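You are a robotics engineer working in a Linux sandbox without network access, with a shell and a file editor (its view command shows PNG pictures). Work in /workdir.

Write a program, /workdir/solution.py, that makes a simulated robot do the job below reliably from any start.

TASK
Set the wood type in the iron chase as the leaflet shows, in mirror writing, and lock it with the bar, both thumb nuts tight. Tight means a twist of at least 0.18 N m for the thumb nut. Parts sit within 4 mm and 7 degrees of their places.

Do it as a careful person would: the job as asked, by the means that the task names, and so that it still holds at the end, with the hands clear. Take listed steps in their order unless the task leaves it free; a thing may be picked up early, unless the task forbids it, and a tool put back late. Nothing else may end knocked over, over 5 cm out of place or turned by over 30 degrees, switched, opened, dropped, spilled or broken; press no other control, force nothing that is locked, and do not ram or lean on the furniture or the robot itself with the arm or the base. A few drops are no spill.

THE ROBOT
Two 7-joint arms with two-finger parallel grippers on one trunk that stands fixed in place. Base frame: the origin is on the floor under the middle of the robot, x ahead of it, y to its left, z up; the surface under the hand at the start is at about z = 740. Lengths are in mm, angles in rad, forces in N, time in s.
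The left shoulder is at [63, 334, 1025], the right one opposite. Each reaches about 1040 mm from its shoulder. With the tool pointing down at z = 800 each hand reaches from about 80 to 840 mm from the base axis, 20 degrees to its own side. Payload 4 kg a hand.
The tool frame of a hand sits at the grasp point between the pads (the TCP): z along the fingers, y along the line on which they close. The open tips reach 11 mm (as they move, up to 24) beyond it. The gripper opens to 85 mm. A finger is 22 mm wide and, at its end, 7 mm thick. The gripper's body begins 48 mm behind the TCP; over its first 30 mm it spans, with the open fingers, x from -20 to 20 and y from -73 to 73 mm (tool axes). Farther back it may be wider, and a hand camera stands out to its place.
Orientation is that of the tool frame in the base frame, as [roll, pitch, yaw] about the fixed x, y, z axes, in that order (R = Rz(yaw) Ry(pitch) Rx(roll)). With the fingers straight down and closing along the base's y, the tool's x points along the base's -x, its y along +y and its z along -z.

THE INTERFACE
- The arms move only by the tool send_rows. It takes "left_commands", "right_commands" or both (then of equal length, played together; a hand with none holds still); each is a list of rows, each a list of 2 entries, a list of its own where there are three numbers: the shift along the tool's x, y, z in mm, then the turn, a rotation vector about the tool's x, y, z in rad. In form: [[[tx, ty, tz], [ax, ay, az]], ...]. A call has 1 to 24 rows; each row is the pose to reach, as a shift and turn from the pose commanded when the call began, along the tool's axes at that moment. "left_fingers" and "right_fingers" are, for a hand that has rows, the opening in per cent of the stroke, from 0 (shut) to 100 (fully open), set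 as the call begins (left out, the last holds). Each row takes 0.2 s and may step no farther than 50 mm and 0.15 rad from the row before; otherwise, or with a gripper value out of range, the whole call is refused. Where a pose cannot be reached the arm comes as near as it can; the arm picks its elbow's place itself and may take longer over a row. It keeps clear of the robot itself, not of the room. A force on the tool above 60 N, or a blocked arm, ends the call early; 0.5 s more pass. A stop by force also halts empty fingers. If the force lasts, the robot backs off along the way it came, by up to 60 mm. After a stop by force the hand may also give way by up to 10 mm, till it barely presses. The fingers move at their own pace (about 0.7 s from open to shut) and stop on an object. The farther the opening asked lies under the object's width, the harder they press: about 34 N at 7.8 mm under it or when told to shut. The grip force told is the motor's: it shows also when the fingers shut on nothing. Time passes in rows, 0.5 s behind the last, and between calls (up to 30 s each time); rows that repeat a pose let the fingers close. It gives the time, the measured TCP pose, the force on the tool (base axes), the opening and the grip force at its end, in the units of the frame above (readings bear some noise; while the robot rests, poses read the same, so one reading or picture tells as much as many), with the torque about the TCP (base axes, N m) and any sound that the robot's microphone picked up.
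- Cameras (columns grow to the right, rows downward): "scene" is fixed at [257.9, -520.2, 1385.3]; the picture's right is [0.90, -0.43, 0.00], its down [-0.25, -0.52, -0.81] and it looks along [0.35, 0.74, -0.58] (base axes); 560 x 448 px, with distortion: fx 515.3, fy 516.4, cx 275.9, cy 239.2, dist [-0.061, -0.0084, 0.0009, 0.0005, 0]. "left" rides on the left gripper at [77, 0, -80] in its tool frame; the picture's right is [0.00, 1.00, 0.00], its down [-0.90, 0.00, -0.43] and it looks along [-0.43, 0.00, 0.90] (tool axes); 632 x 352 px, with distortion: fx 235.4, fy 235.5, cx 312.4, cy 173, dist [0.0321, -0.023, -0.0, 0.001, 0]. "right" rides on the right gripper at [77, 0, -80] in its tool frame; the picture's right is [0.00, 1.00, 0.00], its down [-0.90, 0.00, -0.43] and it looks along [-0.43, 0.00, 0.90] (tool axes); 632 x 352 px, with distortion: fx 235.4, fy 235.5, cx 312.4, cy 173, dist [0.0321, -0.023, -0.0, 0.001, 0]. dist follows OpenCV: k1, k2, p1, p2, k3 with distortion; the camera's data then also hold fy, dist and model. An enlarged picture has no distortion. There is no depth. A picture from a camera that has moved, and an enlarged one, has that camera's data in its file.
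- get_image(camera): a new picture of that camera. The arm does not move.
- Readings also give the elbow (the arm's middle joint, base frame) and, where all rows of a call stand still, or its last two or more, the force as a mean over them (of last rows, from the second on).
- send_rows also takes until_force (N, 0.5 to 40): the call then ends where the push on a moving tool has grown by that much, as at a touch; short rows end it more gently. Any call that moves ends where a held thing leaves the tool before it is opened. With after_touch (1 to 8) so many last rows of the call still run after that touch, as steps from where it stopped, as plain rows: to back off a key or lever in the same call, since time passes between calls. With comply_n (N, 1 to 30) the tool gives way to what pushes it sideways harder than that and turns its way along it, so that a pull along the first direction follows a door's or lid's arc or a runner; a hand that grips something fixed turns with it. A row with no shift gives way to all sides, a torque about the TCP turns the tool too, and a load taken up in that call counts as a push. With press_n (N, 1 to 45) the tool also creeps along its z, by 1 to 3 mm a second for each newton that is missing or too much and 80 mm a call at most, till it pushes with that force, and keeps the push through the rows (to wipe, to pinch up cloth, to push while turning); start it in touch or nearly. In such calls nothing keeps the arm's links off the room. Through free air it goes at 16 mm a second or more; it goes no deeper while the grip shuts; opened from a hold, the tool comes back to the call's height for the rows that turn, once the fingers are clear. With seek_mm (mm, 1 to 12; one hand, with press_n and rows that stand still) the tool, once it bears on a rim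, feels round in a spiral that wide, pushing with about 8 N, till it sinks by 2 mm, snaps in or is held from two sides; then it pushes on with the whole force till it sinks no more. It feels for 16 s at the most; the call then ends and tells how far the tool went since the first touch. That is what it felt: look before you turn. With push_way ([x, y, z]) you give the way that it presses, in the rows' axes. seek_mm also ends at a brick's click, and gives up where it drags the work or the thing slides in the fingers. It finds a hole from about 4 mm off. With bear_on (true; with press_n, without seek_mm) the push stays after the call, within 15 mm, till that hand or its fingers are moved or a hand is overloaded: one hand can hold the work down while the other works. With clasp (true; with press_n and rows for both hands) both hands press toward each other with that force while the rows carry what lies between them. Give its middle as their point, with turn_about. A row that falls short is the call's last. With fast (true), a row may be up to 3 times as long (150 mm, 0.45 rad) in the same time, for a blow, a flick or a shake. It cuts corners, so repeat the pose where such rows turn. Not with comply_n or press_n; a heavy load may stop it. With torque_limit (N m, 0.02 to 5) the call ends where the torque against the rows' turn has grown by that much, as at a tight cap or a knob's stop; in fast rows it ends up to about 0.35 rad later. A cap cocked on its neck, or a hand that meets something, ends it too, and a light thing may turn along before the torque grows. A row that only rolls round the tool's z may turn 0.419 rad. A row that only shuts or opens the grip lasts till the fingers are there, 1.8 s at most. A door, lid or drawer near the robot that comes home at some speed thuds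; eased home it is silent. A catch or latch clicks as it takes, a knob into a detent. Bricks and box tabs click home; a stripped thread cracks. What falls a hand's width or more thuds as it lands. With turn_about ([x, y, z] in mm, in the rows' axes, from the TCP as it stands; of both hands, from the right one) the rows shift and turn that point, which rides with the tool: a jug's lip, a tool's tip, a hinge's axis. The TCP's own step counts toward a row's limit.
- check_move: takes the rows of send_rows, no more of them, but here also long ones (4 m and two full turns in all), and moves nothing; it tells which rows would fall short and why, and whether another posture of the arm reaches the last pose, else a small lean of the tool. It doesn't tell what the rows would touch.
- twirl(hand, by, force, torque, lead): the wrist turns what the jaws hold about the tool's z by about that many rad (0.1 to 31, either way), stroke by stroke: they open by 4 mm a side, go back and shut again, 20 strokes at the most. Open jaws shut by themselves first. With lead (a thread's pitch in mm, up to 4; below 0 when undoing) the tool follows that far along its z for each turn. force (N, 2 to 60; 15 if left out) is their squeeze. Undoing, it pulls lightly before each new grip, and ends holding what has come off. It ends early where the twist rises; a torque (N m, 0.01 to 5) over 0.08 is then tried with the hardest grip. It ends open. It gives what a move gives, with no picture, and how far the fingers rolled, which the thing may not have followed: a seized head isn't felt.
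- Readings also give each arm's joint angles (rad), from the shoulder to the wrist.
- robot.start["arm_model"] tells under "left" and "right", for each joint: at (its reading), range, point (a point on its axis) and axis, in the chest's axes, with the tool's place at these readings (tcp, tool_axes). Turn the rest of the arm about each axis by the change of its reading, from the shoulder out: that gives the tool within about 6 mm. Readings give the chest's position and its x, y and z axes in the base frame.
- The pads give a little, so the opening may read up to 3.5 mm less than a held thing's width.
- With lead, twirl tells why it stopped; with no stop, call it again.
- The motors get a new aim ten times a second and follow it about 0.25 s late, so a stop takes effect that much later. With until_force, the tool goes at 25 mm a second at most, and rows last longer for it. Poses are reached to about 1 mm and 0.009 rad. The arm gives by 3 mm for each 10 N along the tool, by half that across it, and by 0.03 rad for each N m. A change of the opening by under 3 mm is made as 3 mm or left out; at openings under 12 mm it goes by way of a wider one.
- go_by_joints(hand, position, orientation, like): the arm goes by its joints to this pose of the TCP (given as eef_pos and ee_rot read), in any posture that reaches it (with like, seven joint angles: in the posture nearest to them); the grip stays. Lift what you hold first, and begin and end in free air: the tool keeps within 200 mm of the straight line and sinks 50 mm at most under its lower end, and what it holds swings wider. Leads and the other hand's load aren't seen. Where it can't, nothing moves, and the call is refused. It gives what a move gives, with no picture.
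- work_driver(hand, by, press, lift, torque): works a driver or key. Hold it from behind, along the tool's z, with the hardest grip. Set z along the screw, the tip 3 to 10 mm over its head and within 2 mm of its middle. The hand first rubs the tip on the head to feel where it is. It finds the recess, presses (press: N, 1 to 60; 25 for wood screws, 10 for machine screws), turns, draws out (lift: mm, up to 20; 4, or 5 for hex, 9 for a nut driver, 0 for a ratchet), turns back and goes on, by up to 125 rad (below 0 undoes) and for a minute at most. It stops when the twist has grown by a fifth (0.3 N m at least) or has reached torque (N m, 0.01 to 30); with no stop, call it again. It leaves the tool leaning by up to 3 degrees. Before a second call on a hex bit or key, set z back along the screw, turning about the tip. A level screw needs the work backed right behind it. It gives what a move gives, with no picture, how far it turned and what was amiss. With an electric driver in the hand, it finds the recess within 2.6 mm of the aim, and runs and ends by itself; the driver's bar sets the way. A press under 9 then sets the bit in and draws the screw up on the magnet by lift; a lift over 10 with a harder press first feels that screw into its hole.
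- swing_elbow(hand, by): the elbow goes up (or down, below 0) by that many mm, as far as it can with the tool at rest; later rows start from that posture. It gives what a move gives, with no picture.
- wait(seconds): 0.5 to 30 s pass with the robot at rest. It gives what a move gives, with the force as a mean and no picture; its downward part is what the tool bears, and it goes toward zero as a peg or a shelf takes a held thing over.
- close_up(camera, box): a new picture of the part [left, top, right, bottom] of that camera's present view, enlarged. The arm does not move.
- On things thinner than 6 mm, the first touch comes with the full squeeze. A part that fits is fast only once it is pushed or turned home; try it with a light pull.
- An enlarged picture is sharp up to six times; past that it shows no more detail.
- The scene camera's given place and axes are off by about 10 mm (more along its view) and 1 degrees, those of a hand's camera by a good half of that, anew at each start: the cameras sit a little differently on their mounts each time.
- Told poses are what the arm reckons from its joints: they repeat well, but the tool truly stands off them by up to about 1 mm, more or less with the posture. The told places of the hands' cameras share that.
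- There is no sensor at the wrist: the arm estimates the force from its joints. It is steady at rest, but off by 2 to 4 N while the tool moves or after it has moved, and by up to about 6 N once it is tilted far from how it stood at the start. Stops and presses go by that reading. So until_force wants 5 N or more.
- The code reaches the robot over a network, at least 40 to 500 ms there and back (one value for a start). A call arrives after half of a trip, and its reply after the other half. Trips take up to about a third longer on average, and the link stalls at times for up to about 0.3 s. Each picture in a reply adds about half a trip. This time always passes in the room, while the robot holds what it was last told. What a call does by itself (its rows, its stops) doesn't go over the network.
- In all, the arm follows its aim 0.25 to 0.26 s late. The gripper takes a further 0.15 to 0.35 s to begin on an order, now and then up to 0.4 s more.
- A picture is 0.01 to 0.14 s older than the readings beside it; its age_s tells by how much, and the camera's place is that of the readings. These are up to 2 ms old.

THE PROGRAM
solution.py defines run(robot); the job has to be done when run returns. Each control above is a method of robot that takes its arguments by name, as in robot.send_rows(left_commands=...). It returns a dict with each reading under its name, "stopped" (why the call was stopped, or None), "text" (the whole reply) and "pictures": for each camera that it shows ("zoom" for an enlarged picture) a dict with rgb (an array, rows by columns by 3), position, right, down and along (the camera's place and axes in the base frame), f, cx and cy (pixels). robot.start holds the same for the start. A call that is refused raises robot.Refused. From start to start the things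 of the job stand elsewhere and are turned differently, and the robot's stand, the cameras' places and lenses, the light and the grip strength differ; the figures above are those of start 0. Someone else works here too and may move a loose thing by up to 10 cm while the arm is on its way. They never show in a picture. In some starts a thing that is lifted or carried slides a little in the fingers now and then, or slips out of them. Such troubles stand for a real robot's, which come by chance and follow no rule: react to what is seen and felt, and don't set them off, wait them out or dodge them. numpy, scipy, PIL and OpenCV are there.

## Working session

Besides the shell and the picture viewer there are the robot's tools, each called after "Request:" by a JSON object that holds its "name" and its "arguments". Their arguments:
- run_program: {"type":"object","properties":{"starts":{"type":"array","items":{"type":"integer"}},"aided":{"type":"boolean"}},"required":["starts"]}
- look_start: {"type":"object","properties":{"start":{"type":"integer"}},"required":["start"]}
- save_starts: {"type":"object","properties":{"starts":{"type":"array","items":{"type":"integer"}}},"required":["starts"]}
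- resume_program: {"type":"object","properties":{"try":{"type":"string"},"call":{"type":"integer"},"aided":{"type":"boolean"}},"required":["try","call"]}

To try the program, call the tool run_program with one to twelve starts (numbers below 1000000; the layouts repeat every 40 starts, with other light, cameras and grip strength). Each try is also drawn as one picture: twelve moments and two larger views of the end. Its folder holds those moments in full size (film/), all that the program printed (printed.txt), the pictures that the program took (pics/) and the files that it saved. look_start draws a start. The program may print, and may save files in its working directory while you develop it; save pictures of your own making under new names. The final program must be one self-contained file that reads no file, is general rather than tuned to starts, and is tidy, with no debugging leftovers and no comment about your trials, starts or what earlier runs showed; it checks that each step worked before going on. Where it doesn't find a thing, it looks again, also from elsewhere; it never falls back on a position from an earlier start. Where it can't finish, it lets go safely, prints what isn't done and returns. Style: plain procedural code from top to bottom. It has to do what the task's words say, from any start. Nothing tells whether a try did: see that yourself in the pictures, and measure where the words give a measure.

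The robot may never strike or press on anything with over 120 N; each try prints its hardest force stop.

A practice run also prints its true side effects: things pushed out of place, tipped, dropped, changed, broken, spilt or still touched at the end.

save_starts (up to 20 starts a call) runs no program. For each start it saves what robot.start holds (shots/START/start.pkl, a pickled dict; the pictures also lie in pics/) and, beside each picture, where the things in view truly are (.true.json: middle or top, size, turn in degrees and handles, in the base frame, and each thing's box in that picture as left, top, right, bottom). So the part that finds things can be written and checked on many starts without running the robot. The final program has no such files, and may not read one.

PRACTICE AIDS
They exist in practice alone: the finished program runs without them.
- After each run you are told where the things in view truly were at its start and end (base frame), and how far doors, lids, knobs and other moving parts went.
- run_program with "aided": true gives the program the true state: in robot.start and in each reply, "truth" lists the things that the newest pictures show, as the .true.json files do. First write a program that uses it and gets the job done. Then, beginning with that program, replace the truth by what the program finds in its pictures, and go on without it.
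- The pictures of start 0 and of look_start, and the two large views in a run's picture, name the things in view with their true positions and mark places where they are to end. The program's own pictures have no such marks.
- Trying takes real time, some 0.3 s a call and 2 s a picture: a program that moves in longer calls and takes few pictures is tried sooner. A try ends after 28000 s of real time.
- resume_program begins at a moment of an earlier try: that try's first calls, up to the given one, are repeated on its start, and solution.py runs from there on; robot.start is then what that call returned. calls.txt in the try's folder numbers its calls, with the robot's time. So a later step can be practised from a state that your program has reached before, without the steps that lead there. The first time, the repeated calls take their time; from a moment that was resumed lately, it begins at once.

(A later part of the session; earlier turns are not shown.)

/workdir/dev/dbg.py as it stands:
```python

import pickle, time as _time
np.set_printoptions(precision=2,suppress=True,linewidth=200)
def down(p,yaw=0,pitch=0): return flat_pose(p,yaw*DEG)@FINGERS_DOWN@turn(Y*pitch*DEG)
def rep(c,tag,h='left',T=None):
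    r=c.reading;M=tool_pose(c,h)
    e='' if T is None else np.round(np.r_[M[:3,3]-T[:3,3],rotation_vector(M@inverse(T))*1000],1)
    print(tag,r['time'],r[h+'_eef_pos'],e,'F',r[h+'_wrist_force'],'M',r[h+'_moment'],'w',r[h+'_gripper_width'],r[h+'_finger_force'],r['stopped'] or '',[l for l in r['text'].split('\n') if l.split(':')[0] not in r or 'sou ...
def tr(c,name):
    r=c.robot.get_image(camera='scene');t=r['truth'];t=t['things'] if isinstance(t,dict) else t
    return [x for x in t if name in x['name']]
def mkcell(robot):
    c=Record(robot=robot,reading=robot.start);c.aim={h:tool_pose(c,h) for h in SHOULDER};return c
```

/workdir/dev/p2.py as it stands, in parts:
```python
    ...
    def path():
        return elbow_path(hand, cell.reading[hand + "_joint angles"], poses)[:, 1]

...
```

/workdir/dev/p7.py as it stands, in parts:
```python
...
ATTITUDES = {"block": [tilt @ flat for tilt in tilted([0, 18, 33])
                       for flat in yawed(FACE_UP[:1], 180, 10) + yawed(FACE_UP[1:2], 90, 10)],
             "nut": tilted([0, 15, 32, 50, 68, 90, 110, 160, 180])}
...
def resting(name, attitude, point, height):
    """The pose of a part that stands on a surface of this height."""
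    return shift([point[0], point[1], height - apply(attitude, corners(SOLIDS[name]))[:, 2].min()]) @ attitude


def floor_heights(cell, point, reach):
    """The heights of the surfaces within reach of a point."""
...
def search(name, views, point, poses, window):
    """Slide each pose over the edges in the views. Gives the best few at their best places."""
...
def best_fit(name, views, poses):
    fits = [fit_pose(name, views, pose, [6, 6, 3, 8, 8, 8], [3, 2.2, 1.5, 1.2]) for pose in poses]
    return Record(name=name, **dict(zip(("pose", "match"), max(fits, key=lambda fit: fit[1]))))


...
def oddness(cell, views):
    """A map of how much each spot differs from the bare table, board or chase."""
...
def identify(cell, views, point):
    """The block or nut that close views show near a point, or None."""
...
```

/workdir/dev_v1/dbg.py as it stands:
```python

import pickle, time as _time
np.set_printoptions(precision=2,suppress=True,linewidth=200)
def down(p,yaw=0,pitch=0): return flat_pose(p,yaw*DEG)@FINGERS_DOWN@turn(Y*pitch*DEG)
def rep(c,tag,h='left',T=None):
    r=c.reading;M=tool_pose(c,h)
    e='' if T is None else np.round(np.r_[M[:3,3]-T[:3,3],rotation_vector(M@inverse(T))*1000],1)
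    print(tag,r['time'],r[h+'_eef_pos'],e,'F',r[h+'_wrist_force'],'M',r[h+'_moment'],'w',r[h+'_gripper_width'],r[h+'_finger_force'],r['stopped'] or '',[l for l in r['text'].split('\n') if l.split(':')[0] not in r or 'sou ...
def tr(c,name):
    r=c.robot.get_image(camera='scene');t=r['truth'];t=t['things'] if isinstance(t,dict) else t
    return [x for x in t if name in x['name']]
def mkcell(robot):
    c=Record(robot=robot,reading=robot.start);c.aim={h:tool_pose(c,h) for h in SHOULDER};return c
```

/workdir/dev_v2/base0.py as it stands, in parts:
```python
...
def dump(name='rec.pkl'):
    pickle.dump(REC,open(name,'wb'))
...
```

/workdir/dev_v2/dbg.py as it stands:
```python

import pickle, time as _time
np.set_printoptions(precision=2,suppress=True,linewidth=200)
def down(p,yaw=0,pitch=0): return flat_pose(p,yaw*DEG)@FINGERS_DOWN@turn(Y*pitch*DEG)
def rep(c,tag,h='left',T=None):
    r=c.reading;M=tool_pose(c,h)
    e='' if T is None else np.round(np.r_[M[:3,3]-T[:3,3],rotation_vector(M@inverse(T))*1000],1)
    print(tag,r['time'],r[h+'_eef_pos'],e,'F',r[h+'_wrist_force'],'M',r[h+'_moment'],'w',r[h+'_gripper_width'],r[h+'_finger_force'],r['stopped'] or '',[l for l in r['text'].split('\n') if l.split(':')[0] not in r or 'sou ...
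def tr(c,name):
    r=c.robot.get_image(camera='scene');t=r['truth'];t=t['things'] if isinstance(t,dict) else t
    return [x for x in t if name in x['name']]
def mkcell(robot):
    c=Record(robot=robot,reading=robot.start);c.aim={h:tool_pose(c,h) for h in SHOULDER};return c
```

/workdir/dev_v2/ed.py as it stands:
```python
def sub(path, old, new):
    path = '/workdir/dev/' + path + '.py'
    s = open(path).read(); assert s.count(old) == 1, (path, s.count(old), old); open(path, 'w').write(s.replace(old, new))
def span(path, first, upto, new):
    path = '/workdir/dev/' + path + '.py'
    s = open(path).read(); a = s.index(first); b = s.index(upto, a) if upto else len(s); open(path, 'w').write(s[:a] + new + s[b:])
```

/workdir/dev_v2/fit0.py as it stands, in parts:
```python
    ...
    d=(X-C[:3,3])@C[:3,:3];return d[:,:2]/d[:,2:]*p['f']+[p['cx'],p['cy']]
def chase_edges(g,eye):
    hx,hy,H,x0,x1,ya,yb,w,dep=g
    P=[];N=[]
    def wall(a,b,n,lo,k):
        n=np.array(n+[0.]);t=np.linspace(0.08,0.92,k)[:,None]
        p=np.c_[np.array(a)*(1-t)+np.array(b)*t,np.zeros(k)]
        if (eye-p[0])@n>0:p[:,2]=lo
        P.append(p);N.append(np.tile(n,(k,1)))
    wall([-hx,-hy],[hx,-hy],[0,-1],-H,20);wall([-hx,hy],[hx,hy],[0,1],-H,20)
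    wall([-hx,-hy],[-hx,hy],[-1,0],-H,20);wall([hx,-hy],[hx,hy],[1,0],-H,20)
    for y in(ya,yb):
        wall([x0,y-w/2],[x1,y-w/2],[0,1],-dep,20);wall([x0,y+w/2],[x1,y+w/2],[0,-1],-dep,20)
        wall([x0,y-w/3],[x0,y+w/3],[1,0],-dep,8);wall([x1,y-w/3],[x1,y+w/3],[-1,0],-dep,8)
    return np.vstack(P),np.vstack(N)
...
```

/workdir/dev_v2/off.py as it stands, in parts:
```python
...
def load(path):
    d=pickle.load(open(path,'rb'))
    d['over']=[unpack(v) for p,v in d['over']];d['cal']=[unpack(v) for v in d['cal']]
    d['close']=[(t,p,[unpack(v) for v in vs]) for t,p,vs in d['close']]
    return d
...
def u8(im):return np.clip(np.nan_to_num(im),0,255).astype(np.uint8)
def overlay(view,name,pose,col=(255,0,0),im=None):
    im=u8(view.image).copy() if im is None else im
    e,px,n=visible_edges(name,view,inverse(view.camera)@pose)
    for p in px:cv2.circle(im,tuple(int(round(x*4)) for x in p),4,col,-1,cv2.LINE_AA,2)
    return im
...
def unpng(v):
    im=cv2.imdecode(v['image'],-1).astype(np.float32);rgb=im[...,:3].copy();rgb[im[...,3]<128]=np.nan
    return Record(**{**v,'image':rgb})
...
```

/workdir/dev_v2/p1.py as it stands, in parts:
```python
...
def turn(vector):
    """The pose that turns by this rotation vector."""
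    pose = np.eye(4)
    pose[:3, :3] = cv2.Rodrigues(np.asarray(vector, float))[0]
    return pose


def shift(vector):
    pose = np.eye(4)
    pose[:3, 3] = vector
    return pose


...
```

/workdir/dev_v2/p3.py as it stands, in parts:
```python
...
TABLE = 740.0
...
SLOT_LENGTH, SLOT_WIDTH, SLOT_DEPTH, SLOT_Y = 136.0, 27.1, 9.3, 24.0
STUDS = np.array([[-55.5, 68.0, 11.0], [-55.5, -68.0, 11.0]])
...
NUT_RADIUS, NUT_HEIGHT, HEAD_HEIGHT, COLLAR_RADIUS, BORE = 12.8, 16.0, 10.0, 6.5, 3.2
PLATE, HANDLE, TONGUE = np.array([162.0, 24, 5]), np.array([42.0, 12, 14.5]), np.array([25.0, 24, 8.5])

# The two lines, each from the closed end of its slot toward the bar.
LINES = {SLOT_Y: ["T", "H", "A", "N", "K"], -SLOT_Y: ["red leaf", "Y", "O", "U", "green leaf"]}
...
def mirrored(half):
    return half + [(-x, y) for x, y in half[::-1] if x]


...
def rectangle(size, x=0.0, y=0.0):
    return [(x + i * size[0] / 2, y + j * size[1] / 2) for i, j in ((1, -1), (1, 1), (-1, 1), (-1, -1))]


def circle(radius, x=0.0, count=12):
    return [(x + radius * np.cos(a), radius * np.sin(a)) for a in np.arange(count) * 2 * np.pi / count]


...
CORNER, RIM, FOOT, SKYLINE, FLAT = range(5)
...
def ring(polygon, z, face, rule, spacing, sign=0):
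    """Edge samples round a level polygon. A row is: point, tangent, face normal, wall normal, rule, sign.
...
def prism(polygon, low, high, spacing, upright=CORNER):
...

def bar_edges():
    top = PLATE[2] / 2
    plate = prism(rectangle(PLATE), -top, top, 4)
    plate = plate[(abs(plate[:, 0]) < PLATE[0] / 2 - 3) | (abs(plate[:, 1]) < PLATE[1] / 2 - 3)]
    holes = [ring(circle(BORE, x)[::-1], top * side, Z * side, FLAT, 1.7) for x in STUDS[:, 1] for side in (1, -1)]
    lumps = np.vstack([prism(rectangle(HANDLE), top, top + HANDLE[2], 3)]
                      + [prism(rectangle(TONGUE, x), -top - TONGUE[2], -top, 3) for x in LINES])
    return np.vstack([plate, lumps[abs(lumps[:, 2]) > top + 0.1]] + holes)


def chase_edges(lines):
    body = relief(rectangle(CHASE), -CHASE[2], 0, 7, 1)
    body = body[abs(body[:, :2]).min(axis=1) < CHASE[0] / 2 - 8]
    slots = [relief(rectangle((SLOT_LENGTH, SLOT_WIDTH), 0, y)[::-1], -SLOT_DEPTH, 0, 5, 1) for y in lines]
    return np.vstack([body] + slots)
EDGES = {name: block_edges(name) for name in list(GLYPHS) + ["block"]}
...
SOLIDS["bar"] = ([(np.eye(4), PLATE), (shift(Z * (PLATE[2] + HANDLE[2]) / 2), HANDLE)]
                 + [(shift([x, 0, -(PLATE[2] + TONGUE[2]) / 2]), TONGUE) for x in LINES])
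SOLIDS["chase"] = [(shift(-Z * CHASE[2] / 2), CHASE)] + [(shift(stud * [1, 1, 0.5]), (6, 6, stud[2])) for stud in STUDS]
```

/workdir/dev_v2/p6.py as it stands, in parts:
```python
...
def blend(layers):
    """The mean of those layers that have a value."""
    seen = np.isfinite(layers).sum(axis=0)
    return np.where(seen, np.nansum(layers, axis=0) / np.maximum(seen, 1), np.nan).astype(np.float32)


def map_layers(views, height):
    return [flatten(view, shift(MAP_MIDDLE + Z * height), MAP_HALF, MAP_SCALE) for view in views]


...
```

```bash
cd /workdir; grep -n "EVENT w\|EVENT .*out of\|EVENT [a-z]* [0-9]" runs/034_start4*/log.txt | cut -c1-200 | head -40; echo; ls runs/034_start45 | head -30; grep -n -B3 -A3 "EVENT w" runs/034_start45/log.txt | cut -c1-200 | head -50
```

```text
runs/034_start40/log.txt:57:455 EVENT w 1  
runs/034_start40/log.txt:59:456 EVENT w 1  
runs/034_start40/log.txt:61:457 EVENT w 1  
runs/034_start40/log.txt:63:463 EVENT w 1  
runs/034_start45/log.txt:3:7 EVENT w 1  
runs/034_start45/log.txt:95:531 EVENT w 1  
runs/034_start46/log.txt:83:518 EVENT w 1  
runs/034_start46/log.txt:85:520 EVENT w 1  
runs/034_start47/log.txt:78:508 EVENT w 1  
runs/034_start47/log.txt:150:825 EVENT ow 17 (row 17: the arm would meet the other arm; short by 10.0 mm and 0.017 rad)  
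runs/034_start47/log.txt:157:878 EVENT ow 5 (row 5: the arm would meet the other arm; short by 10.0 mm and 0.052 rad)  
runs/034_start47/log.txt:164:930 EVENT ow 17 (row 17: the arm would meet the other arm; short by 9.0 mm and 0.017 rad)  
runs/034_start47/log.txt:171:978 EVENT ow 5 (row 5: the arm would meet the other arm; short by 15.0 mm and 0.07 rad)  
runs/034_start47/log.txt:178:1035 EVENT ow 17 (row 17: the arm would meet the other arm; short by 10.0 mm and 0.017 rad)  
runs/034_start47/log.txt:185:1087 EVENT ow 5 (row 5: the arm would meet the other arm; short by 7.0 mm and 0.035 rad)  
runs/034_start47/log.txt:192:1139 EVENT ow 17 (row 17: the arm would meet the other arm; short by 13.0 mm and 0.017 rad)  
runs/034_start47/log.txt:199:1194 EVENT ow 5 (row 5: the arm would meet the other arm; short by 9.0 mm and 0.035 rad)  
runs/034_start47/log.txt:206:1247 EVENT ow 17 (row 17: the arm would meet the other arm; short by 16.0 mm and 0.017 rad)  
runs/034_start47/log.txt:213:1303 EVENT ow 5 (row 5: the arm would meet the other arm; short by 12.0 mm and 0.052 rad)  
runs/034_start47/log.txt:220:1357 EVENT ow 17 (row 17: the arm would meet the other arm; short by 10.0 mm and 0.017 rad)  
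runs/034_start47/log.txt:227:1410 EVENT ow 5 (row 5: the arm would meet the other arm; short by 9.0 mm and 0.035 rad)  
runs/034_start47/log.txt:234:1464 EVENT ow 17 (row 17: the arm would meet the other arm; short by 14.0 mm and 0.017 rad)  
runs/034_start47/log.txt:241:1521 EVENT ow 5 (row 5: the arm would meet the other arm; short by 9.0 mm and 0.035 rad)  
runs/034_start48/log.txt:139:1217 EVENT w 1  
runs/034_start48/log.txt:141:1218 EVENT w 1  
runs/034_start48/log.txt:143:1223 EVENT w 1  

calls.txt
cell0000.pkl
cell0140.pkl
cell0159.pkl
cell0177.pkl
cell0195.pkl
cell0213.pkl
cell0232.pkl
cell0251.pkl
cell0303.pkl
cell0325.pkl
cell0400.pkl
cell0449.pkl
cell0530.pkl
cell0561.pkl
cell0606.pkl
cell0706.pkl
film
film.png
id0063.pkl
id0071.pkl
id0077.pkl
id0083.pkl
id0091.pkl
id0097.pkl
id0103.pkl
id0108.pkl
id0116.pkl
id0125.pkl
id0134.pkl
1-0 == learn_bench  call 0  
2-5 elbow send_rows [255.1, 441.8, 1381.2] -0.84  
3:7 EVENT w 1  
4-7 elbow swing_elbow [244.1, 398.1, 1397.0] -0.52  
5-38 spot_chase 0.85 [632.  60. 767.]  
6-59 calibrated left [634.7   59.17 767.  ] 89.95 6 m0.72 
--
92-513 sits O [-0.87  0.22  0.66] [ 0.28 -0.92 -0.03] m0.77 #32
93-513 == set_part U call 325  
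94-513 plan U U [584.56 311.47 753.1 ] ('left', False, 14.8, 20.5, 0)  
95:531 EVENT w 1  
96-531 elbow swing_elbow [335.0, 339.0, 1342.9] -0.15  
97-534 pick U left [-0.53  0.23  0.02] m0.52 #33
98-552 grip U [ 0.25  0.01 -0.19] [-0.07 -1.67  0.13] m0.82 #34
```

```bash
cd /workdir; cat dev/fitbar.py; cat dev/off.py; cat dev/ed.py; head -5 runs/034_start45/calls.txt
```

```text
exec(open('/workdir/dev/off.py').read())
def model(P):
    pl=np.array([162.,P['pw'],P['pt']]);top=pl[2]/2;H=np.array([P['hl'],P['hw'],P['hh']])
    plate = prism(rectangle(pl), -top, top, 4)
    plate = plate[(abs(plate[:, 0]) < pl[0] / 2 - 3) | (abs(plate[:, 1]) < pl[1] / 2 - 3)]
    plate = plate[(plate[:,2]>-top+.1)|(abs(abs(plate[:,0])-P['ty'])>P['tl']/2)]
    holes = [ring(circle(P['bore'], x)[::-1], top * side, Z * side, FLAT, 1.7) for x in STUDS[:, 1] for side in (1, -1)]
    prof=mirrored([(P['bw']/2,-top-P['td']),(P['tw']/2,-top-P['sd']),(P['tw']/2,-top)])
    tg=np.vstack([prism(prof,x-P['tl']/2,x+P['tl']/2,3) for x in (P['ty'],-P['ty'])])[:,[2,0,1,5,3,4,8,6,7,11,9,10,12,13]]
    lumps=np.vstack([prism(rectangle(H), top, top + H[2], 3),tg])
    EDGES['bar']=np.vstack([plate, lumps[abs(lumps[:, 2]) > top + 0.1]] + holes)
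    SOLIDS['bar']=[(np.eye(4), pl), (shift(Z * (pl[2] + H[2]) / 2), H)]+[(shift([x,0,-top-d/2]),(P['tl'],w,d)) for x in (P['ty'],-P['ty']) for w,d in ((P['bw'],P['td']),(P['tw'],P['sd']))]
def noted(run):
    "sets of three views before each bar note"
    out=[];calls=[(int(l.split()[0]),float(l.split()[1])) for l in open('/workdir/runs/'+run+'/calls.txt') if 'close_up' in l]
    cell=Record(**pickle.load(open(sorted(glob.glob('/workdir/runs/'+run+'/cell*.pkl'))[-1],'rb')))
    seen=[]
    for l in open('/workdir/runs/'+run+'/log.txt'):
        if "note ('bar'" in l:
            t=float(l.split()[0]);xyz=np.array([float(x) for x in l.split('[')[1].split(']')[0].split(',')]);tilt=float(l.split(']),')[1].split(',')[0])
            if any(np.linalg.norm(xyz-s[0])<3 and abs(tilt-s[1])<5 for s in seen):continue
            seen.append((xyz,tilt))
            cs=[c for c,tt in calls if tt<=t+.6][-3:]
            vs=pics(run,cell,cs[0],cs[-1])
            ps=[shift(xyz)@turn(Z*a*DEG)@turn(X*tilt*DEG) for a in range(0,360,3)]
            b=best_fit('bar',vs,search('bar',vs,xyz,ps,4));out.append([run,vs,b.pose,tilt,b.match])
    return out
if not os.path.exists('/tmp/barsets.pkl'):
    S=sum([noted(r) for r in ['030_start42']+['034_start%d'%k for k in (40,43,45,46,47,48)]],[])
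    cell=cellof('034_start46',533);vs=pics('034_start46',cell,576,582)
    b=best_fit('bar',vs,[shift([417.3,-7.2,752.5])@turn(Z*-45*DEG)@turn(X*a*DEG) for a in (96,-96,112,-112)]);S.append(['46',vs,b.pose,96,b.match])
    pickle.dump(S,open('/tmp/barsets.pkl','wb'))
S=pickle.load(open('/tmp/barsets.pkl','rb'))
S=[s for s in S if s[4]>.25]
P=dict(pw=24,pt=5,hl=42,hw=12,hh=14.5,ty=24,tl=25,bw=18,tw=24,td=8.5,sd=3.5,bore=3.2)
def score(P,update=False):
    model(P);ms=[]
    for s in S:
        p,m=fit_pose('bar',s[1],s[2],[6, 6, 3, 8, 8, 8],[3,2.2,1.5,1.2] if update else [1.5,1.2]);ms.append(m)
        if update:s[2]=p
    return np.array(ms)
if __name__=='__main__':
    print([(s[3],round(s[4],2)) for s in S]);print(score(P,True).round(2))
    for it in range(2):
        for k in ['hh','hw','hl','pt','td','bw','sd','tl','ty','tw','pw','bore']:
            ds=np.array([-1.5,-1,-.5,0,.5,1]) if it==0 else np.array([-.5,-.25,0,.25,.5])
            sc=[score({**P,k:P[k]+d}).mean() for d in ds];P[k]+=ds[np.argmax(sc)];print(k,P[k],np.round(sc,3),flush=True)
        print(score(P,True).round(2),[round(np.degrees(np.arccos(s[2][2,2]))) for s in S])
    print(P)
import pickle,sys,glob,time,warnings
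sys.path.insert(0,'/workdir/dev')
for f in sorted(glob.glob('/workdir/dev/p[0-9].py')):exec(compile(open(f).read(),f,'exec'))
exec(open('/workdir/dev/dbg.py').read())
from mont import mont
def unpack(v,w=85):
    r=Record(**{**v,'image':v['image'].astype(np.float32)});return without(r,finger_shapes(r.tool,w))
def load(path):
    d=pickle.load(open(path,'rb'))
    d['over']=[unpack(v) for p,v in d['over']];d['cal']=[unpack(v) for v in d['cal']]
    d['close']=[(t,p,[unpack(v) for v in vs]) for t,p,vs in d['close']]
    return d
SETS=sorted(glob.glob('/workdir/runs/01[56]_start*/data.pkl'))
def u8(im):return np.clip(np.nan_to_num(im),0,255).astype(np.uint8)
def overlay(view,name,pose,col=(255,0,0),im=None):
    im=u8(view.image).copy() if im is None else im
    e,px,n=visible_edges(name,view,inverse(view.camera)@pose)
    for p in px:cv2.circle(im,tuple(int(round(x*4)) for x in p),4,col,-1,cv2.LINE_AA,2)
    return im
def room(d):
    c=Record(parts=[]);B=spot_board(d['over']) if len(d['over'])==9 else shift([625,60,749])
    furnish(c,B,spot_leaflet(d['over'],B),d['chase']);return c
def tname(t):
    n=t['name'];return 'nut' if 'nut' in n else 'bar' if 'bar' in n else n[7].upper() if 'letter' in n else n[:-6]

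def unpng(v):
    im=cv2.imdecode(v['image'],-1).astype(np.float32);rgb=im[...,:3].copy();rgb[im[...,3]<128]=np.nan
    return Record(**{**v,'image':rgb})
def vload(run,n):
    v,name,pose=pickle.load(open(glob.glob('/workdir/runs/%s*/v%03d.pkl'%(run,n))[0],'rb'));return unpng(v),name,pose
def LOG(*a,**k):pass
import json,os
from PIL import Image
def cellof(run,n):
    return Record(**pickle.load(open(glob.glob('/workdir/runs/%s/cell%04d.pkl'%(run,n))[0],'rb')))
def pics(run,cell,first,last,hand='left',w=85):
    d='/workdir/runs/'+run
    calls=[int(l.split()[0]) for l in open(d+'/calls.txt') if 'close_up' in l]
    fs=sorted(glob.glob(d+'/pics/*_zoom.png'),key=lambda f:int(os.path.basename(f).split('_')[0]));assert len(fs)==len(calls),(len(fs),len(calls))
    out=[]
    for c,f in zip(calls,fs):
        if first<=c<=last:
            p=json.load(open(f[:-3]+'json'));rgb=np.array(Image.open(f).convert('RGB'))
            tool=camera_pose(p)@inverse(cell.told_mount[hand])
            v=Record(image=cv2.GaussianBlur(rgb.astype(np.float32),(0,0),.7),focus=p['f'],centre=np.array([p['cx'],p['cy']]),tool=tool,camera=tool@cell.mount[hand],call=c)
            out.append(without(v,finger_shapes(tool,w)))
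    return out
def sub(path, old, new):
    path = '/workdir/dev/' + path + '.py'
    s = open(path).read(); assert s.count(old) == 1, (path, s.count(old), old); open(path, 'w').write(s.replace(old, new))
def span(path, first, upto, new):
    path = '/workdir/dev/' + path + '.py'
    s = open(path).read(); a = s.index(first); b = s.index(upto, a) if upto else len(s); open(path, 'w').write(s[:a] + new + s[b:])
1 5.3 s send_rows
2 6.9 s swing_elbow
3 8.6 s send_rows
4 10.5 s go_by_joints
5 10.7 s close_up
```

```bash
cd /workdir; grep -B2 -A2 swing_elbow runs/034_start40/trace.txt | cut -c1-220 | head -40; sed -n 50,66p runs/034_start40/log.txt | cut -c1-160; grep -B1 -A1 swing_elbow runs/034_start48/trace.txt | cut -c1-220 | head -20
```

```text
250 send_rows 452.2 left [392.8, 148.0, 780.5] [3.133, 0.67, -2.379] [0.885, 0.784, -0.18, 2.108, 1.155, 0.873, 0.305] [252.1, 104.0, 1323.9] [-0.2, 0.4, 1.7] 26.1
251 send_rows 453.8 left [392.7, 148.0, 811.1] [3.133, 0.67, -2.379] [0.864, 0.705, -0.209, 2.107, 1.091, 0.918, 0.394] [241.0, 127.0, 1346.0] [-0.8, 2.0, 2.4] 26.1
252 swing_elbow 454.9 left [392.6, 148.1, 810.6] [3.131, 0.67, -2.379] [0.864, 0.707, -0.208, 2.107, 1.091, 0.918, 0.394] [241.0, 127.0, 1346.0] [-0.8, 2.3, 2.5] 26.1
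253 swing_elbow 456.1 left [392.6, 148.1, 810.7] [3.131, 0.67, -2.379] [0.864, 0.705, -0.208, 2.107, 1.091, 0.918, 0.394] [241.0, 127.0, 1346.0] [-0.8, 1.9, 2.3] 26.1
254 swing_elbow 457.2 left [392.6, 148.1, 810.7] [3.131, 0.67, -2.379] [0.864, 0.707, -0.208, 2.107, 1.091, 0.918, 0.394] [241.0, 127.0, 1346.0] [-0.9, 2.1, 2.4] 26.1
255 send_rows 460.4 left [558.0, 117.7, 850.4] [-2.854, -0.295, -1.921] [-0.26, 0.773, -0.77, 1.763, 0.426, 0.513, 1.26] [338.9, 411.9, 1329.0] [-2.0, 1.8, 1.7] 26.1
256 swing_elbow 463.3 left [557.8, 117.0, 850.3] [-2.854, -0.292, -1.921] [0.096, 0.634, -0.192, 1.778, -0.415, 0.511, 1.983] [308.0, 312.0, 1365.0] [-0.4, 1.8, 1.0] 26.1
257 send_rows 465.5 left [657.5, 98.9, 850.2] [-3.138, -0.876, -1.579] [-0.19, 1.049, -0.365, 1.244, -0.684, 1.004, 1.993] [416.0, 404.0, 1237.1] [-0.9, 2.0, 0.2] 26.1
258 go_by_joints 467.3 left [657.1, 98.7, 850.3] [3.138, -0.873, -1.581] [-0.033, 1.014, -0.044, 1.243, -0.949, 1.147, 2.124] [416.9, 346.8, 1248.0] [-2.2, 2.0, -0.1] 26.1
383 note ('N', array([600.2, 175.6, 760.9]), 89, 0.74) True  
383 plan N N [600.24 175.6  760.88] ('left', False, 14.2, 26.0, 0)  
395 pick N left [ 0.04  0.56 -0.03] m0.84 #13
412 grip N [0.65 0.31 1.14] [-0.03  0.76  0.05] m0.76 #14
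431 note ('N', array([409.9, 164.1, 751.8]), 89, 0.72) True  
431 plan N N [409.95 164.06 751.76] ('left', True, 10.1, 26.0, 50)  
445 pick N left [-0.1   0.63 -0.03] m0.84 #15
455 EVENT w 1  
455 elbow swing_elbow [241.0, 127.0, 1346.0] -0.21  
456 EVENT w 1  
456 elbow swing_elbow [241.0, 127.0, 1346.0] -0.21  
457 EVENT w 1  
457 elbow swing_elbow [241.0, 127.0, 1346.0] -0.21  
463 EVENT w 1  
463 elbow swing_elbow [308.0, 312.0, 1365.0] -0.19  
469 grip N [0.48 0.29 0.39] [ 0.04 -0.55  0.07] m0.93 #16
469 chase [ 0.03 -0.24  0.  ] 0.21 m0.95 #17
655 send_rows 1214.9 left [532.2, 150.0, 849.8] [2.545, -0.044, -0.688] [-0.253, 0.983, -0.644, 1.321, -0.021, 1.21, 0.499] [395.0, 423.9, 1261.9] [0.6, -1.7, -0.6] 32.1
656 swing_elbow 1216.7 left [532.2, 149.8, 850.2] [2.547, -0.044, -0.686] [-0.087, 0.902, -0.295, 1.33, -0.305, 1.244, 0.712] [386.9, 364.9, 1287.2] [-0.6, -1.4, 0.0] 32.1
657 swing_elbow 1218.2 left [532.1, 149.8, 849.9] [2.547, -0.044, -0.686] [0.002, 0.881, -0.12, 1.335, -0.433, 1.279, 0.806] [384.0, 335.0, 1293.0] [0.0, -1.5, 0.3] 32.1
658 send_rows 1221.0 left [491.0, 184.7, 849.8] [2.759, -0.687, -1.757] [-0.246, 0.988, -0.436, 1.328, -0.232, 1.384, 1.899] [398.0, 421.0, 1258.9] [-0.9, 0.7, -0.1] 32.1
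659 swing_elbow 1222.8 left [490.2, 184.2, 849.9] [2.756, -0.686, -1.754] [-0.058, 0.937, -0.066, 1.339, -0.482, 1.461, 2.1] [398.1, 355.1, 1274.0] [-0.7, -1.4, -1.2] 32.1
660 send_rows 1224.4 left [474.4, 198.1, 850.1] [-3.124, -0.845, -2.382] [-0.164, 0.977, -0.208, 1.335, -0.391, 1.489, 2.531] [403.1, 392.1, 1261.1] [1.0, 0.2, -0.7] 32.1
```

```bash
cd /workdir; cp -r dev dev_v3; python3 - <<'E'
import sys; sys.path.insert(0,'/workdir/dev')
from ed import *
sub('p3','''PLATE, HANDLE, TONGUE = np.array([162.0, 24, 5]), np.array([42.0, 12, 14.5]), np.array([25.0, 24, 8.5])
''','''PLATE, HANDLE, TONGUE = np.array([162.0, 24.4, 5.2]), np.array([42.0, 12, 14]), np.array([24.0, 24.4, 8.8])
BAR_HOLE, TONGUE_ROOT, TONGUE_TIP = 3.4, 3.0, 18.0      # below its root a tongue tapers to the width of its tip
''')
span('p3','def bar_edges():','def chase_edges','''def bar_edges():
    top = PLATE[2] / 2
    plate = prism(rectangle(PLATE), -top, top, 4)
    plate = plate[(abs(plate[:, 0]) < PLATE[0] / 2 - 3) | (abs(plate[:, 1]) < PLATE[1] / 2 - 3)]
    plate = plate[(plate[:, 2] > 0.1 - top) | (abs(abs(plate[:, 0]) - SLOT_Y) > TONGUE[0] / 2)]
    holes = [ring(circle(BAR_HOLE, x)[::-1], top * side, Z * side, FLAT, 1.7) for x in STUDS[:, 1] for side in (1, -1)]
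    wedge = mirrored([(TONGUE_TIP / 2, -top - TONGUE[2]), (TONGUE[1] / 2, -top - TONGUE_ROOT), (TONGUE[1] / 2, -top)])
    tongues = np.vstack([prism(wedge, x - TONGUE[0] / 2, x + TONGUE[0] / 2, 3) for x in LINES])
    tongues[:, :12] = np.roll(tongues[:, :12].reshape(-1, 4, 3), 1, axis=2).reshape(-1, 12)      # lay them along x
    lumps = np.vstack([prism(rectangle(HANDLE), top, top + HANDLE[2], 3), tongues])
    return np.vstack([plate, lumps[abs(lumps[:, 2]) > top + 0.1]] + holes)


''')
sub('p3','''                 + [(shift([x, 0, -(PLATE[2] + TONGUE[2]) / 2]), TONGUE) for x in LINES])
''','''                 + [(shift([x, 0, -(PLATE[2] + depth) / 2]), (TONGUE[0], width, depth)) for x in LINES
                    for width, depth in ((TONGUE[1], TONGUE_ROOT), (TONGUE_TIP, TONGUE[2]))])
''')
E
tail -12 runs/034_start40/log.txt | cut -c1-150; ls runs/034_start40/survey*; tail -30 runs/034_start46/log.txt | cut -c1-150;  ls runs/034_start46/survey*
```

```text
846 sits H [0.49 0.07 0.88] [-1.12  0.44 -0.  ] m0.59 #58
846 sits Y [-0.56  0.28  0.62] [1.93 0.06 0.31] m0.65 #59
846 sits red leaf [-0.63  0.36  0.75] [ 1.43 -0.32  0.28] m0.63 #60
853 chase [0.3  0.01 0.  ] -0.07 m0.73 #61
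853 sits red leaf [-0.43  0.42  0.42] [-0.94 -0.22 -0.34] m0.56 #62
853 == set_part bar call 468  
853 plan bar bar [503.89  72.2  760.84] ('left', True, 3.2, 42.0, 0)  
856 pick bar left [ 0.4  -0.1   0.16] m0.68 #63
870 EVENT test drop at [599.2, 117.4, 849.6]  
899 surveying 497  
929 surveying 515  
958 surveying 533  
runs/034_start40/survey0050.pkl
runs/034_start40/survey0214.pkl
runs/034_start40/survey0357.pkl
runs/034_start40/survey0398.pkl
runs/034_start40/survey0497.pkl
runs/034_start40/survey0515.pkl
runs/034_start40/survey0533.pkl
801 sits H [-0.15 -0.41 -0.02] [-2.68  0.19  0.11] m0.68 #48
801 sits A [ 0.25 -0.09 -0.15] [ 2.22 -0.12 -0.02] m0.63 #49
801 sits N [-0.22 -0.37  0.28] [-2.84 -0.75 -0.21] m0.78 #50
801 sits K [0.3  0.07 0.15] [ 2.61 -0.1  -0.38] m0.80 #51
801 sits Y [ 0.35 -0.42 -0.15] [-1.7  -1.04 -0.43] m0.58 #52
801 sits O [-0.26 -0.17 -0.2 ] [ 1.03  0.19 -0.05] m0.55 #53
801 sits U [ 0.33  0.08 -0.39] [-1.7  -0.24  0.23] m0.70 #54
801 sits red leaf [-0.21 -0.41  1.26] [-2.5  -1.14 -0.27] m0.69 #55
801 sits green leaf [0.31 0.   0.96] [-2.85 -1.33  0.11] m0.78 #56
803 chase [-0.87  0.3   0.  ] 0.02 m0.67 #57
803 sits K [-0.39 -0.28  0.48] [ 2.09 -0.55  0.02] m0.66 #58
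803 sits green leaf [-0.77  0.45  0.85] [ 2.76  0.41 -0.07] m0.84 #59
803 == set_part bar call 533  
803 plan bar bar [796.79 179.01 752.3 ] ('left', False, 26.3, 42.0, 20)  
809 pick bar left [ 0.1  -0.97  0.01] m0.53 #60
823 grip bar [-3.83 -0.04 -0.27] [ -0.16 -18.56   0.27] m0.63 #61
841 inspect_bar 0.32  
871 surveying 575  
880 inspect_bar 0.31  
909 surveying 601  
917 inspect_bar 0.31  
926 inspect_bar 0.17  
937 note ('nut', array([450.6, 150.9, 748.3]), 3, 0.7) True  
945 identify 629 [434. -24. 750.] None  
953 note ('nut', array([465.7, 101.4, 749.8]), 12, 0.66) True  
974 surveying 653  
982 inspect_bar 0.31  
991 inspect_bar 0.21  
1002 note ('nut', array([465.7, 101.3, 749.9]), 12, 0.78) True  
1010 note ('nut', array([450.4, 150.8, 748.3]), 1, 0.76) True  
runs/034_start46/survey0049.pkl
runs/034_start46/survey0184.pkl
runs/034_start46/survey0498.pkl
runs/034_start46/survey0575.pkl
runs/034_start46/survey0601.pkl
runs/034_start46/survey0653.pkl
```

```bash
cd /workdir; export OMP_NUM_THREADS=1; cat > /tmp/o1.py <<'E'
exec(open('/workdir/dev/off.py').read())
def sv(run,n):
    st,vs=pickle.load(open('/workdir/runs/%s/survey%04d.pkl'%(run,n),'rb'));return Record(**st),[unpng(v) for v in vs]
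if __name__=='__main__':
    cell,vs=sv('034_start40',497)
    im=u8(blend(map_layers(vs,TABLE+27)));odd=oddness(cell,vs)
    o=np.dstack([u8(odd*700)]*3)
    out=np.hstack([im,o]);out=cv2.resize(out,None,fx=2,fy=2)
    Image.fromarray(out).save('/tmp/o1.png')
E
python3 /tmp/o1.py
```

```text
(no output)
```

View /tmp/o1.png

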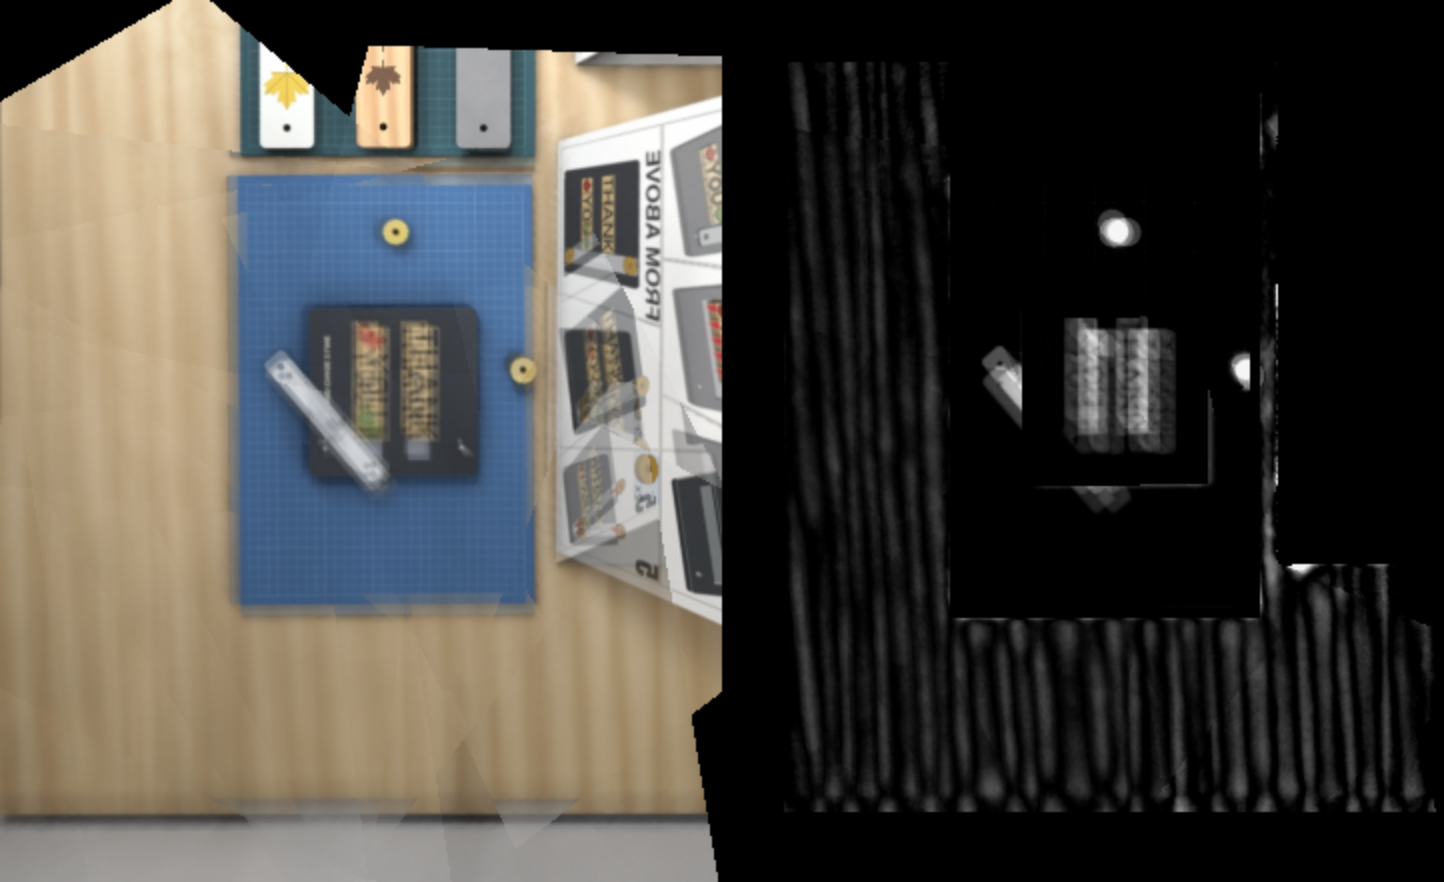

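```bash
cd /workdir; awk '/set_part bar/{f=1} f' runs/034_start43/log.txt | grep -v "^[0-9]* sits [A-Z]\|sits .* leaf\|stroke\|twirl" | cut -c1-150 | head -90
```

```text
757 == set_part bar call 454  
757 plan bar bar [432.54 159.41 751.81] ('left', True, 3.2, 42.0, 0)  
762 pick bar left [ 0.41 -0.4   0.16] m0.68 #59
776 EVENT test drop at [538.7, 136.3, 850.0]  
804 surveying 483  
816 inspect_bar 0.63  
816 note ('bar', array([523. , 145.8, 763.7]), 5, 0.63) True  
816 plan bar bar [523.03 145.78 763.68] ('left', True, 3.5, 42.0, 0)  
824 pick bar left [0.28 0.09 0.15] m0.63 #60
841 grip bar [ 0.21 -0.14 -0.34] [ 0.24  1.39 -0.08] m0.61 #61
841 chase [ 0.5  -0.04  0.  ] -0.10 m0.77 #62
847 lower [0.22 0.14 1.84] [-2.0, -0.1, 2.3] None  
851 sits bar [ 0.36 -0.32  0.26] [-3.72 -0.13 -0.03] m0.61 #63
851 == set_part nut call 507  
851 plan nut nut [494.37 -91.69 757.25] ('left', True, 2.6, 25.6, 0)  
866 pick nut left [ 0.89 -0.12 -0.01] m0.79 #64
876 EVENT test drop at [515.2, -71.9, 850.3]  
876 plan nut nut [404.18  71.29 748.29] ('left', True, 2.7, 25.6, 0)  
880 pick nut left [ 0.8   0.05 -0.13] m0.75 #65
898 grip nut [-0.67  0.06  0.39] [ 0.07 -0.46  0.  ] m0.81 #66
898 chase [-0.37 -0.31  0.  ] 0.11 m0.84 #67
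902 lower [0.2  0.12 2.74] [-0.3, -0.7, -1.1] stopped in row 10 (left hand): the force on the tool changed by as much as was asked; the commanded pose
907 start 0.00 25.70 [4.6, 0.3, -4.5]  
912 sits nut [ 0.29  0.87 -0.72] [ 0.05  0.01 -0.11] m0.91 #68
912 == set_part nut call 539  
941 surveying 558  
951 note ('nut', array([493.5, -91.6, 757.5]), 1, 0.74) True  
951 plan nut nut [493.47 -91.6  757.49] ('left', True, 2.6, 25.6, 0)  
960 pick nut left [ 0.77  0.23 -0.14] m0.77 #69
969 EVENT send_rows stopped in row 4 (left hand): the held thing left the tool; the commanded pose is now the measured one []  
999 surveying 593  
1008 note ('nut', array([ 504.7, -128.2,  751.6]), 3, 0.62) True  
1008 plan nut nut [ 504.71 -128.16  751.55] ('left', True, 4.2, 25.6, 0)  
1014 pick nut left [ 0.02  0.19 -0.11] m0.58 #70
1027 grip nut [ 0.34 -0.01  0.64] [-0.03 -0.28 -0.  ] m0.61 #71
1027 chase [-1.66  0.06  0.  ] 0.00 m0.93 #72
1031 lower [ 0.28 -0.76 -0.2 ] [-1.3, -0.3, -1.3] None  
1036 start 4.40 25.70 [0.5, -0.6, -3.4]  
1042 lower [ 0.38 -0.46  0.1 ] [-0.1, -0.1, -2.0] None  
1048 start 4.20 25.70 [-0.5, -0.8, -3.8]  
1054 lower [ 0.28 -0.16 -0.  ] [-0.2, -1.1, -0.7] None  
1060 start 4.20 25.70 [-0.1, -0.5, -3.4]  
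1066 lower [ 0.18 -0.36 -0.4 ] [-0.7, -0.5, -1.8] None  
1071 start 4.20 25.70 [-0.7, -0.6, -2.5]  
1077 lower [ 0.28 -0.16 -0.6 ] [0.6, -0.2, -1.5] None  
1082 start 3.40 25.70 [-0.2, 0.0, -3.4]  
1093 EVENT send_rows None ['heard: thud']  
1093 EVENT test drop at [524.8, -45.5, 849.9]  
1102 identify 646 [ 504.73 -127.97  759.  ] None  
1131 surveying 666  
1143 note ('nut', array([433.2, -20.6, 750.7]), 48, 0.76) True  
1143 plan nut nut [433.19 -20.6  750.69] ('left', True, 4.4, 25.6, 30)  
1154 pick nut left [ 0.17 -0.28 -0.03] m0.70 #73
1171 grip nut [ 0.91  0.07 -0.56] [ 0.05  0.16 -0.03] m0.87 #74
1171 chase [1.17 0.51 0.  ] 0.11 m0.97 #75
1175 lower [0.32 0.41 3.43] [-0.9, 1.6, 4.3] None  
1181 start 0.00 23.50 [3.2, -2.9, -7.7]  
1187 sits nut [-1.39 -0.39 -0.31] [ 0.32 -0.85  0.06] m0.80 #76
1187 == tighten  call 696  
1189 chase [ 0.35 -0.84  0.  ] 0.02 m0.87 #77
1196 see_nut [ 0.19 -0.11  0.37] 0.80 m0.74 
1196 turning ('left', 5.4, 0)  
1201 pick nut left [-0.29 -0.2  -0.07] m0.77 #78
1435 chase [ 0.2  -0.38  0.  ] 0.01 m0.93 #79
1441 see_nut [-0.05  0.08 -4.38] 0.29 m0.76 
1441 == tighten  call 787  
1443 chase [-0.12  0.09  0.  ] 0.04 m0.94 #80
1449 see_nut [-0.22  0.26  0.4 ] 0.33 m0.77 
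1449 turning ('left', 5.6, 0)  
1454 pick nut left [0.1  0.17 0.02] m0.81 #81
1662 chase [-0.08 -0.89  0.  ] 0.06 m0.89 #82
1669 see_nut [ 0.09  0.37 -4.34] 0.15 m0.72 
1671 chase [-0.13  0.12  0.  ] -0.04 m0.92 #83
1678 chase [0.08 0.52 0.  ] -0.06 m0.72 #94
```

```bash
cd /workdir; export OMP_NUM_THREADS=1; ls runs/034_start43/id0[56]*; cat > /tmp/o2.py <<'E'
exec(open('/workdir/dev/off.py').read())
f=sorted(glob.glob('/workdir/runs/034_start43/id0[56]*'))
f=[x for x in f if 593<int(x[-8:-4])<610][0]
st,vs,point=pickle.load(open(f,'rb'));cell=Record(**st);vs=[unpng(v) for v in vs]
p=identify(cell,vs,point);print(p.name,p.match,p.pose[:3,3],p.pose[2,2],floor_heights(cell,point,30))
q=best_fit('nut',vs,[p.pose@shift(Z*3)@turn(X*np.pi)@shift(-Z*3)]);print(q.match,q.pose[:3,3],q.pose[2,2])
for c in search('nut',vs,point,[resting('nut',a,point,h) for a in ATTITUDES['nut'] for h in floor_heights(cell,point,30)],22):print(c[:3,3],c[2,2])
Image.fromarray(np.vstack([np.hstack([overlay(v,'nut',r.pose)[60:300,170:470] for v in vs]) for r in (p,q)])).save('/tmp/o2.png')
E
python3 /tmp/o2.py
```

```text
runs/034_start43/id0564.pkl
runs/034_start43/id0599.pkl
runs/034_start43/id0646.pkl
runs/034_start43/id0674.pkl
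nut 0.6180361606875059 [ 504.71 -128.16  751.54] 0.9987563063231492 [np.float64(740.0), np.float64(749.0)]
0.5682941665917055 [ 504.49 -127.89  757.73] -0.9998966101971017
[ 504.   -129.    749.63] 0.9659258262890683
[ 505.   -126.    749.09] 0.9659258262890683
[ 505. -128.  757.] -1.0
[ 503.   -127.    749.44] 0.9659258262890683
[ 506.   -129.    749.63] 0.9659258262890683
```

View /tmp/o2.png

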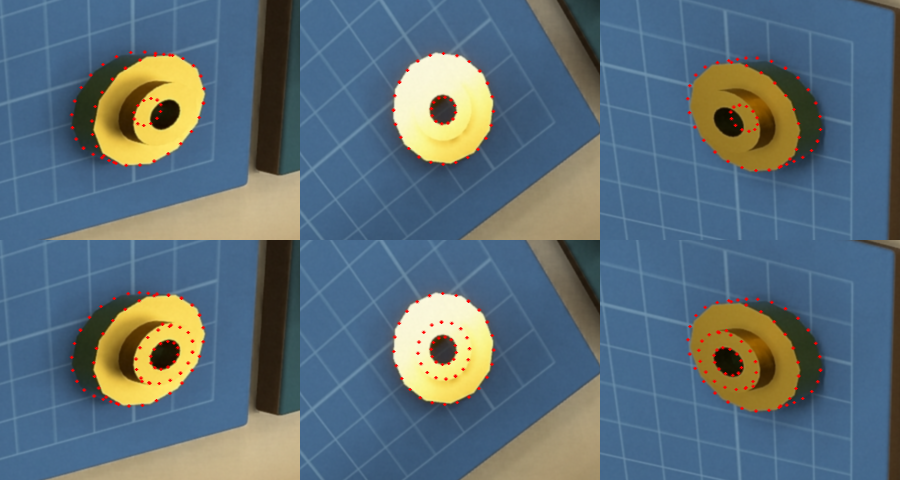

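```bash
cd /workdir; export OMP_NUM_THREADS=1; cat > /tmp/o3.py <<'E'
exec(open('/workdir/dev/off.py').read())
import re
if not os.path.exists('/tmp/nutsets.pkl'):
    S=[]
    for run in sorted(glob.glob('/workdir/runs/03[04]_start*')):
        notes=[np.array([float(x) for x in l.split('[')[1].split(']')[0].split(',')]) for l in open(run+'/log.txt') if "note ('nut'" in l]
        for f in sorted(glob.glob(run+'/id*.pkl')):
            st,vs,point=pickle.load(open(f,'rb'))
            if not any(np.linalg.norm((n-point)[:2])<14 for n in notes):continue
            cell=Record(**st);vs=[unpng(v) for v in vs]
            p=identify(cell,vs,point)
            if p and p.name=='nut':S.append((f,p.pose,p.match))
    pickle.dump(S,open('/tmp/nutsets.pkl','wb'))
S=pickle.load(open('/tmp/nutsets.pkl','rb'))
V=[[unpng(v) for v in pickle.load(open(f,'rb'))[1]] for f,_,_ in S]
def model(n,sign,R=6.5,B=3.2):
    top, bore = NUT_HEIGHT / 2, circle(B,count=n)[::-1]
    collar = prism(circle(R, count=16), -top, top - HEAD_HEIGHT, 2.5, SKYLINE)
    sp=2*np.pi*B/n
    EDGES['nut']=np.vstack([prism(circle(NUT_RADIUS, count=24), top - HEAD_HEIGHT, top, 3, SKYLINE),
                      collar[collar[:, 2] < top - HEAD_HEIGHT - 0.1],
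                      ring(bore, top, Z, FLAT, sp,sign), ring(bore, -top, -Z, FLAT, sp,sign)])
flip=shift(Z*3)@turn(X*np.pi)@shift(-Z*3)
print([round(np.degrees(np.arccos(p[2,2]))) for _,p,_ in S])
for a in [(12,0),(24,0),(24,-1),(36,-1),(24,-1,7.0),(24,-1,6.5,3.5)]:
    model(*a)
    r=np.array([[best_fit('nut',vs,[p@k]).match for k in (np.eye(4),flip)] for vs,(f,p,m) in zip(V,S)])
    print(a,r[:,0].mean().round(3),'\n',np.round(r[:,0]*100).astype(int).tolist(),'\n',np.round((r[:,0]-r[:,1])*100).astype(int).tolist())
E
timeout 560 python3 /tmp/o3.py
```

```text
[1, 2, 0, 1, 1, 1, 0, 1, 2, 1, 0, 1, 0, 1, 1, 64, 0, 1, 1, 1, 1, 1, 3, 48, 0, 1, 0, 1, 11, 1, 3, 12, 12, 1, 1, 0, 2, 2, 2, 1, 1, 2, 1, 2, 2, 91, 91]
(12, 0) 0.761 
 [84, 77, 77, 83, 79, 78, 84, 72, 81, 78, 77, 79, 83, 81, 78, 69, 81, 77, 74, 83, 71, 74, 63, 76, 81, 81, 88, 82, 77, 68, 70, 67, 77, 75, 77, 79, 74, 74, 81, 69, 69, 73, 80, 75, 77, 61, 62] 
 [32, 30, 30, 32, 29, 30, 33, 27, 33, 32, 32, 29, 33, 34, 29, 30, 33, 30, 28, 32, 26, 30, 6, 31, 30, 30, 34, 36, 33, 26, 26, 26, 34, 27, 32, 33, 28, 30, 33, 26, 26, 28, 31, 29, 31, 16, 19]
(24, 0) 0.78 
 [85, 77, 79, 87, 83, 80, 87, 74, 82, 80, 76, 84, 87, 86, 82, 70, 81, 81, 78, 86, 74, 76, 62, 79, 84, 84, 90, 83, 80, 70, 71, 67, 80, 78, 80, 83, 73, 74, 81, 69, 68, 74, 80, 73, 77, 63, 66] 
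 [36, 34, 34, 39, 36, 34, 40, 32, 38, 37, 34, 34, 40, 41, 36, 36, 38, 37, 34, 38, 32, 33, 0, 40, 35, 35, 39, 39, 42, 31, 28, 27, 40, 34, 37, 39, 32, 32, 37, 28, 28, 33, 35, 32, 35, 19, 25]
(24, -1) 0.774 
 [85, 77, 79, 87, 83, 80, 87, 74, 82, 80, 76, 84, 87, 86, 82, 71, 81, 81, 78, 86, 74, 76, 53, 79, 84, 84, 90, 83, 80, 70, 71, 67, 80, 78, 80, 83, 73, 74, 81, 69, 68, 74, 80, 73, 77, 55, 56] 
 [49, 42, 43, 49, 43, 44, 48, 39, 45, 45, 42, 47, 48, 51, 46, 36, 44, 46, 44, 47, 40, 42, 13, 40, 44, 44, 47, 46, 42, 38, 37, 33, 43, 43, 46, 47, 40, 38, 45, 37, 34, 41, 44, 37, 41, 17, 22]
(36, -1) 0.782 
 [86, 78, 80, 88, 84, 81, 88, 75, 83, 80, 76, 87, 89, 88, 84, 72, 82, 83, 80, 88, 75, 78, 50, 81, 86, 86, 91, 84, 82, 71, 71, 67, 82, 79, 82, 85, 74, 74, 81, 69, 68, 74, 80, 72, 77, 54, 55] 
 [54, 47, 48, 55, 48, 49, 53, 43, 51, 49, 46, 50, 54, 55, 49, 40, 49, 49, 50, 52, 45, 46, 14, 47, 51, 50, 52, 52, 47, 42, 42, 36, 48, 48, 52, 54, 44, 43, 50, 42, 38, 45, 48, 41, 45, 18, 24]
(24, -1, 7.0) 0.775 
 [85, 77, 79, 87, 83, 80, 87, 74, 82, 80, 76, 84, 87, 86, 82, 71, 81, 81, 78, 86, 74, 76, 53, 81, 84, 84, 90, 83, 80, 70, 71, 67, 80, 78, 80, 83, 73, 74, 81, 69, 68, 74, 80, 73, 77, 54, 59] 
 [46, 42, 43, 48, 43, 43, 48, 39, 45, 44, 41, 46, 48, 49, 44, 36, 44, 44, 44, 46, 40, 41, 10, 42, 44, 44, 46, 45, 42, 36, 37, 33, 43, 43, 45, 47, 40, 39, 46, 37, 34, 41, 43, 37, 40, 17, 23]
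(24, -1, 6.5, 3.5) 0.662 
 [69, 62, 71, 74, 69, 70, 73, 64, 67, 61, 62, 77, 74, 72, 71, 67, 63, 69, 69, 77, 67, 67, 53, 77, 75, 74, 77, 70, 67, 63, 62, 59, 67, 68, 69, 71, 60, 59, 63, 58, 57, 59, 64, 60, 60, 54, 53] 
 [31, 27, 36, 35, 26, 34, 32, 29, 30, 27, 28, 39, 36, 37, 33, 32, 24, 31, 35, 38, 33, 34, 10, 38, 36, 35, 32, 34, 29, 31, 28, 26, 29, 33, 35, 35, 27, 23, 27, 27, 22, 26, 28, 23, 23, 16, 19]
```

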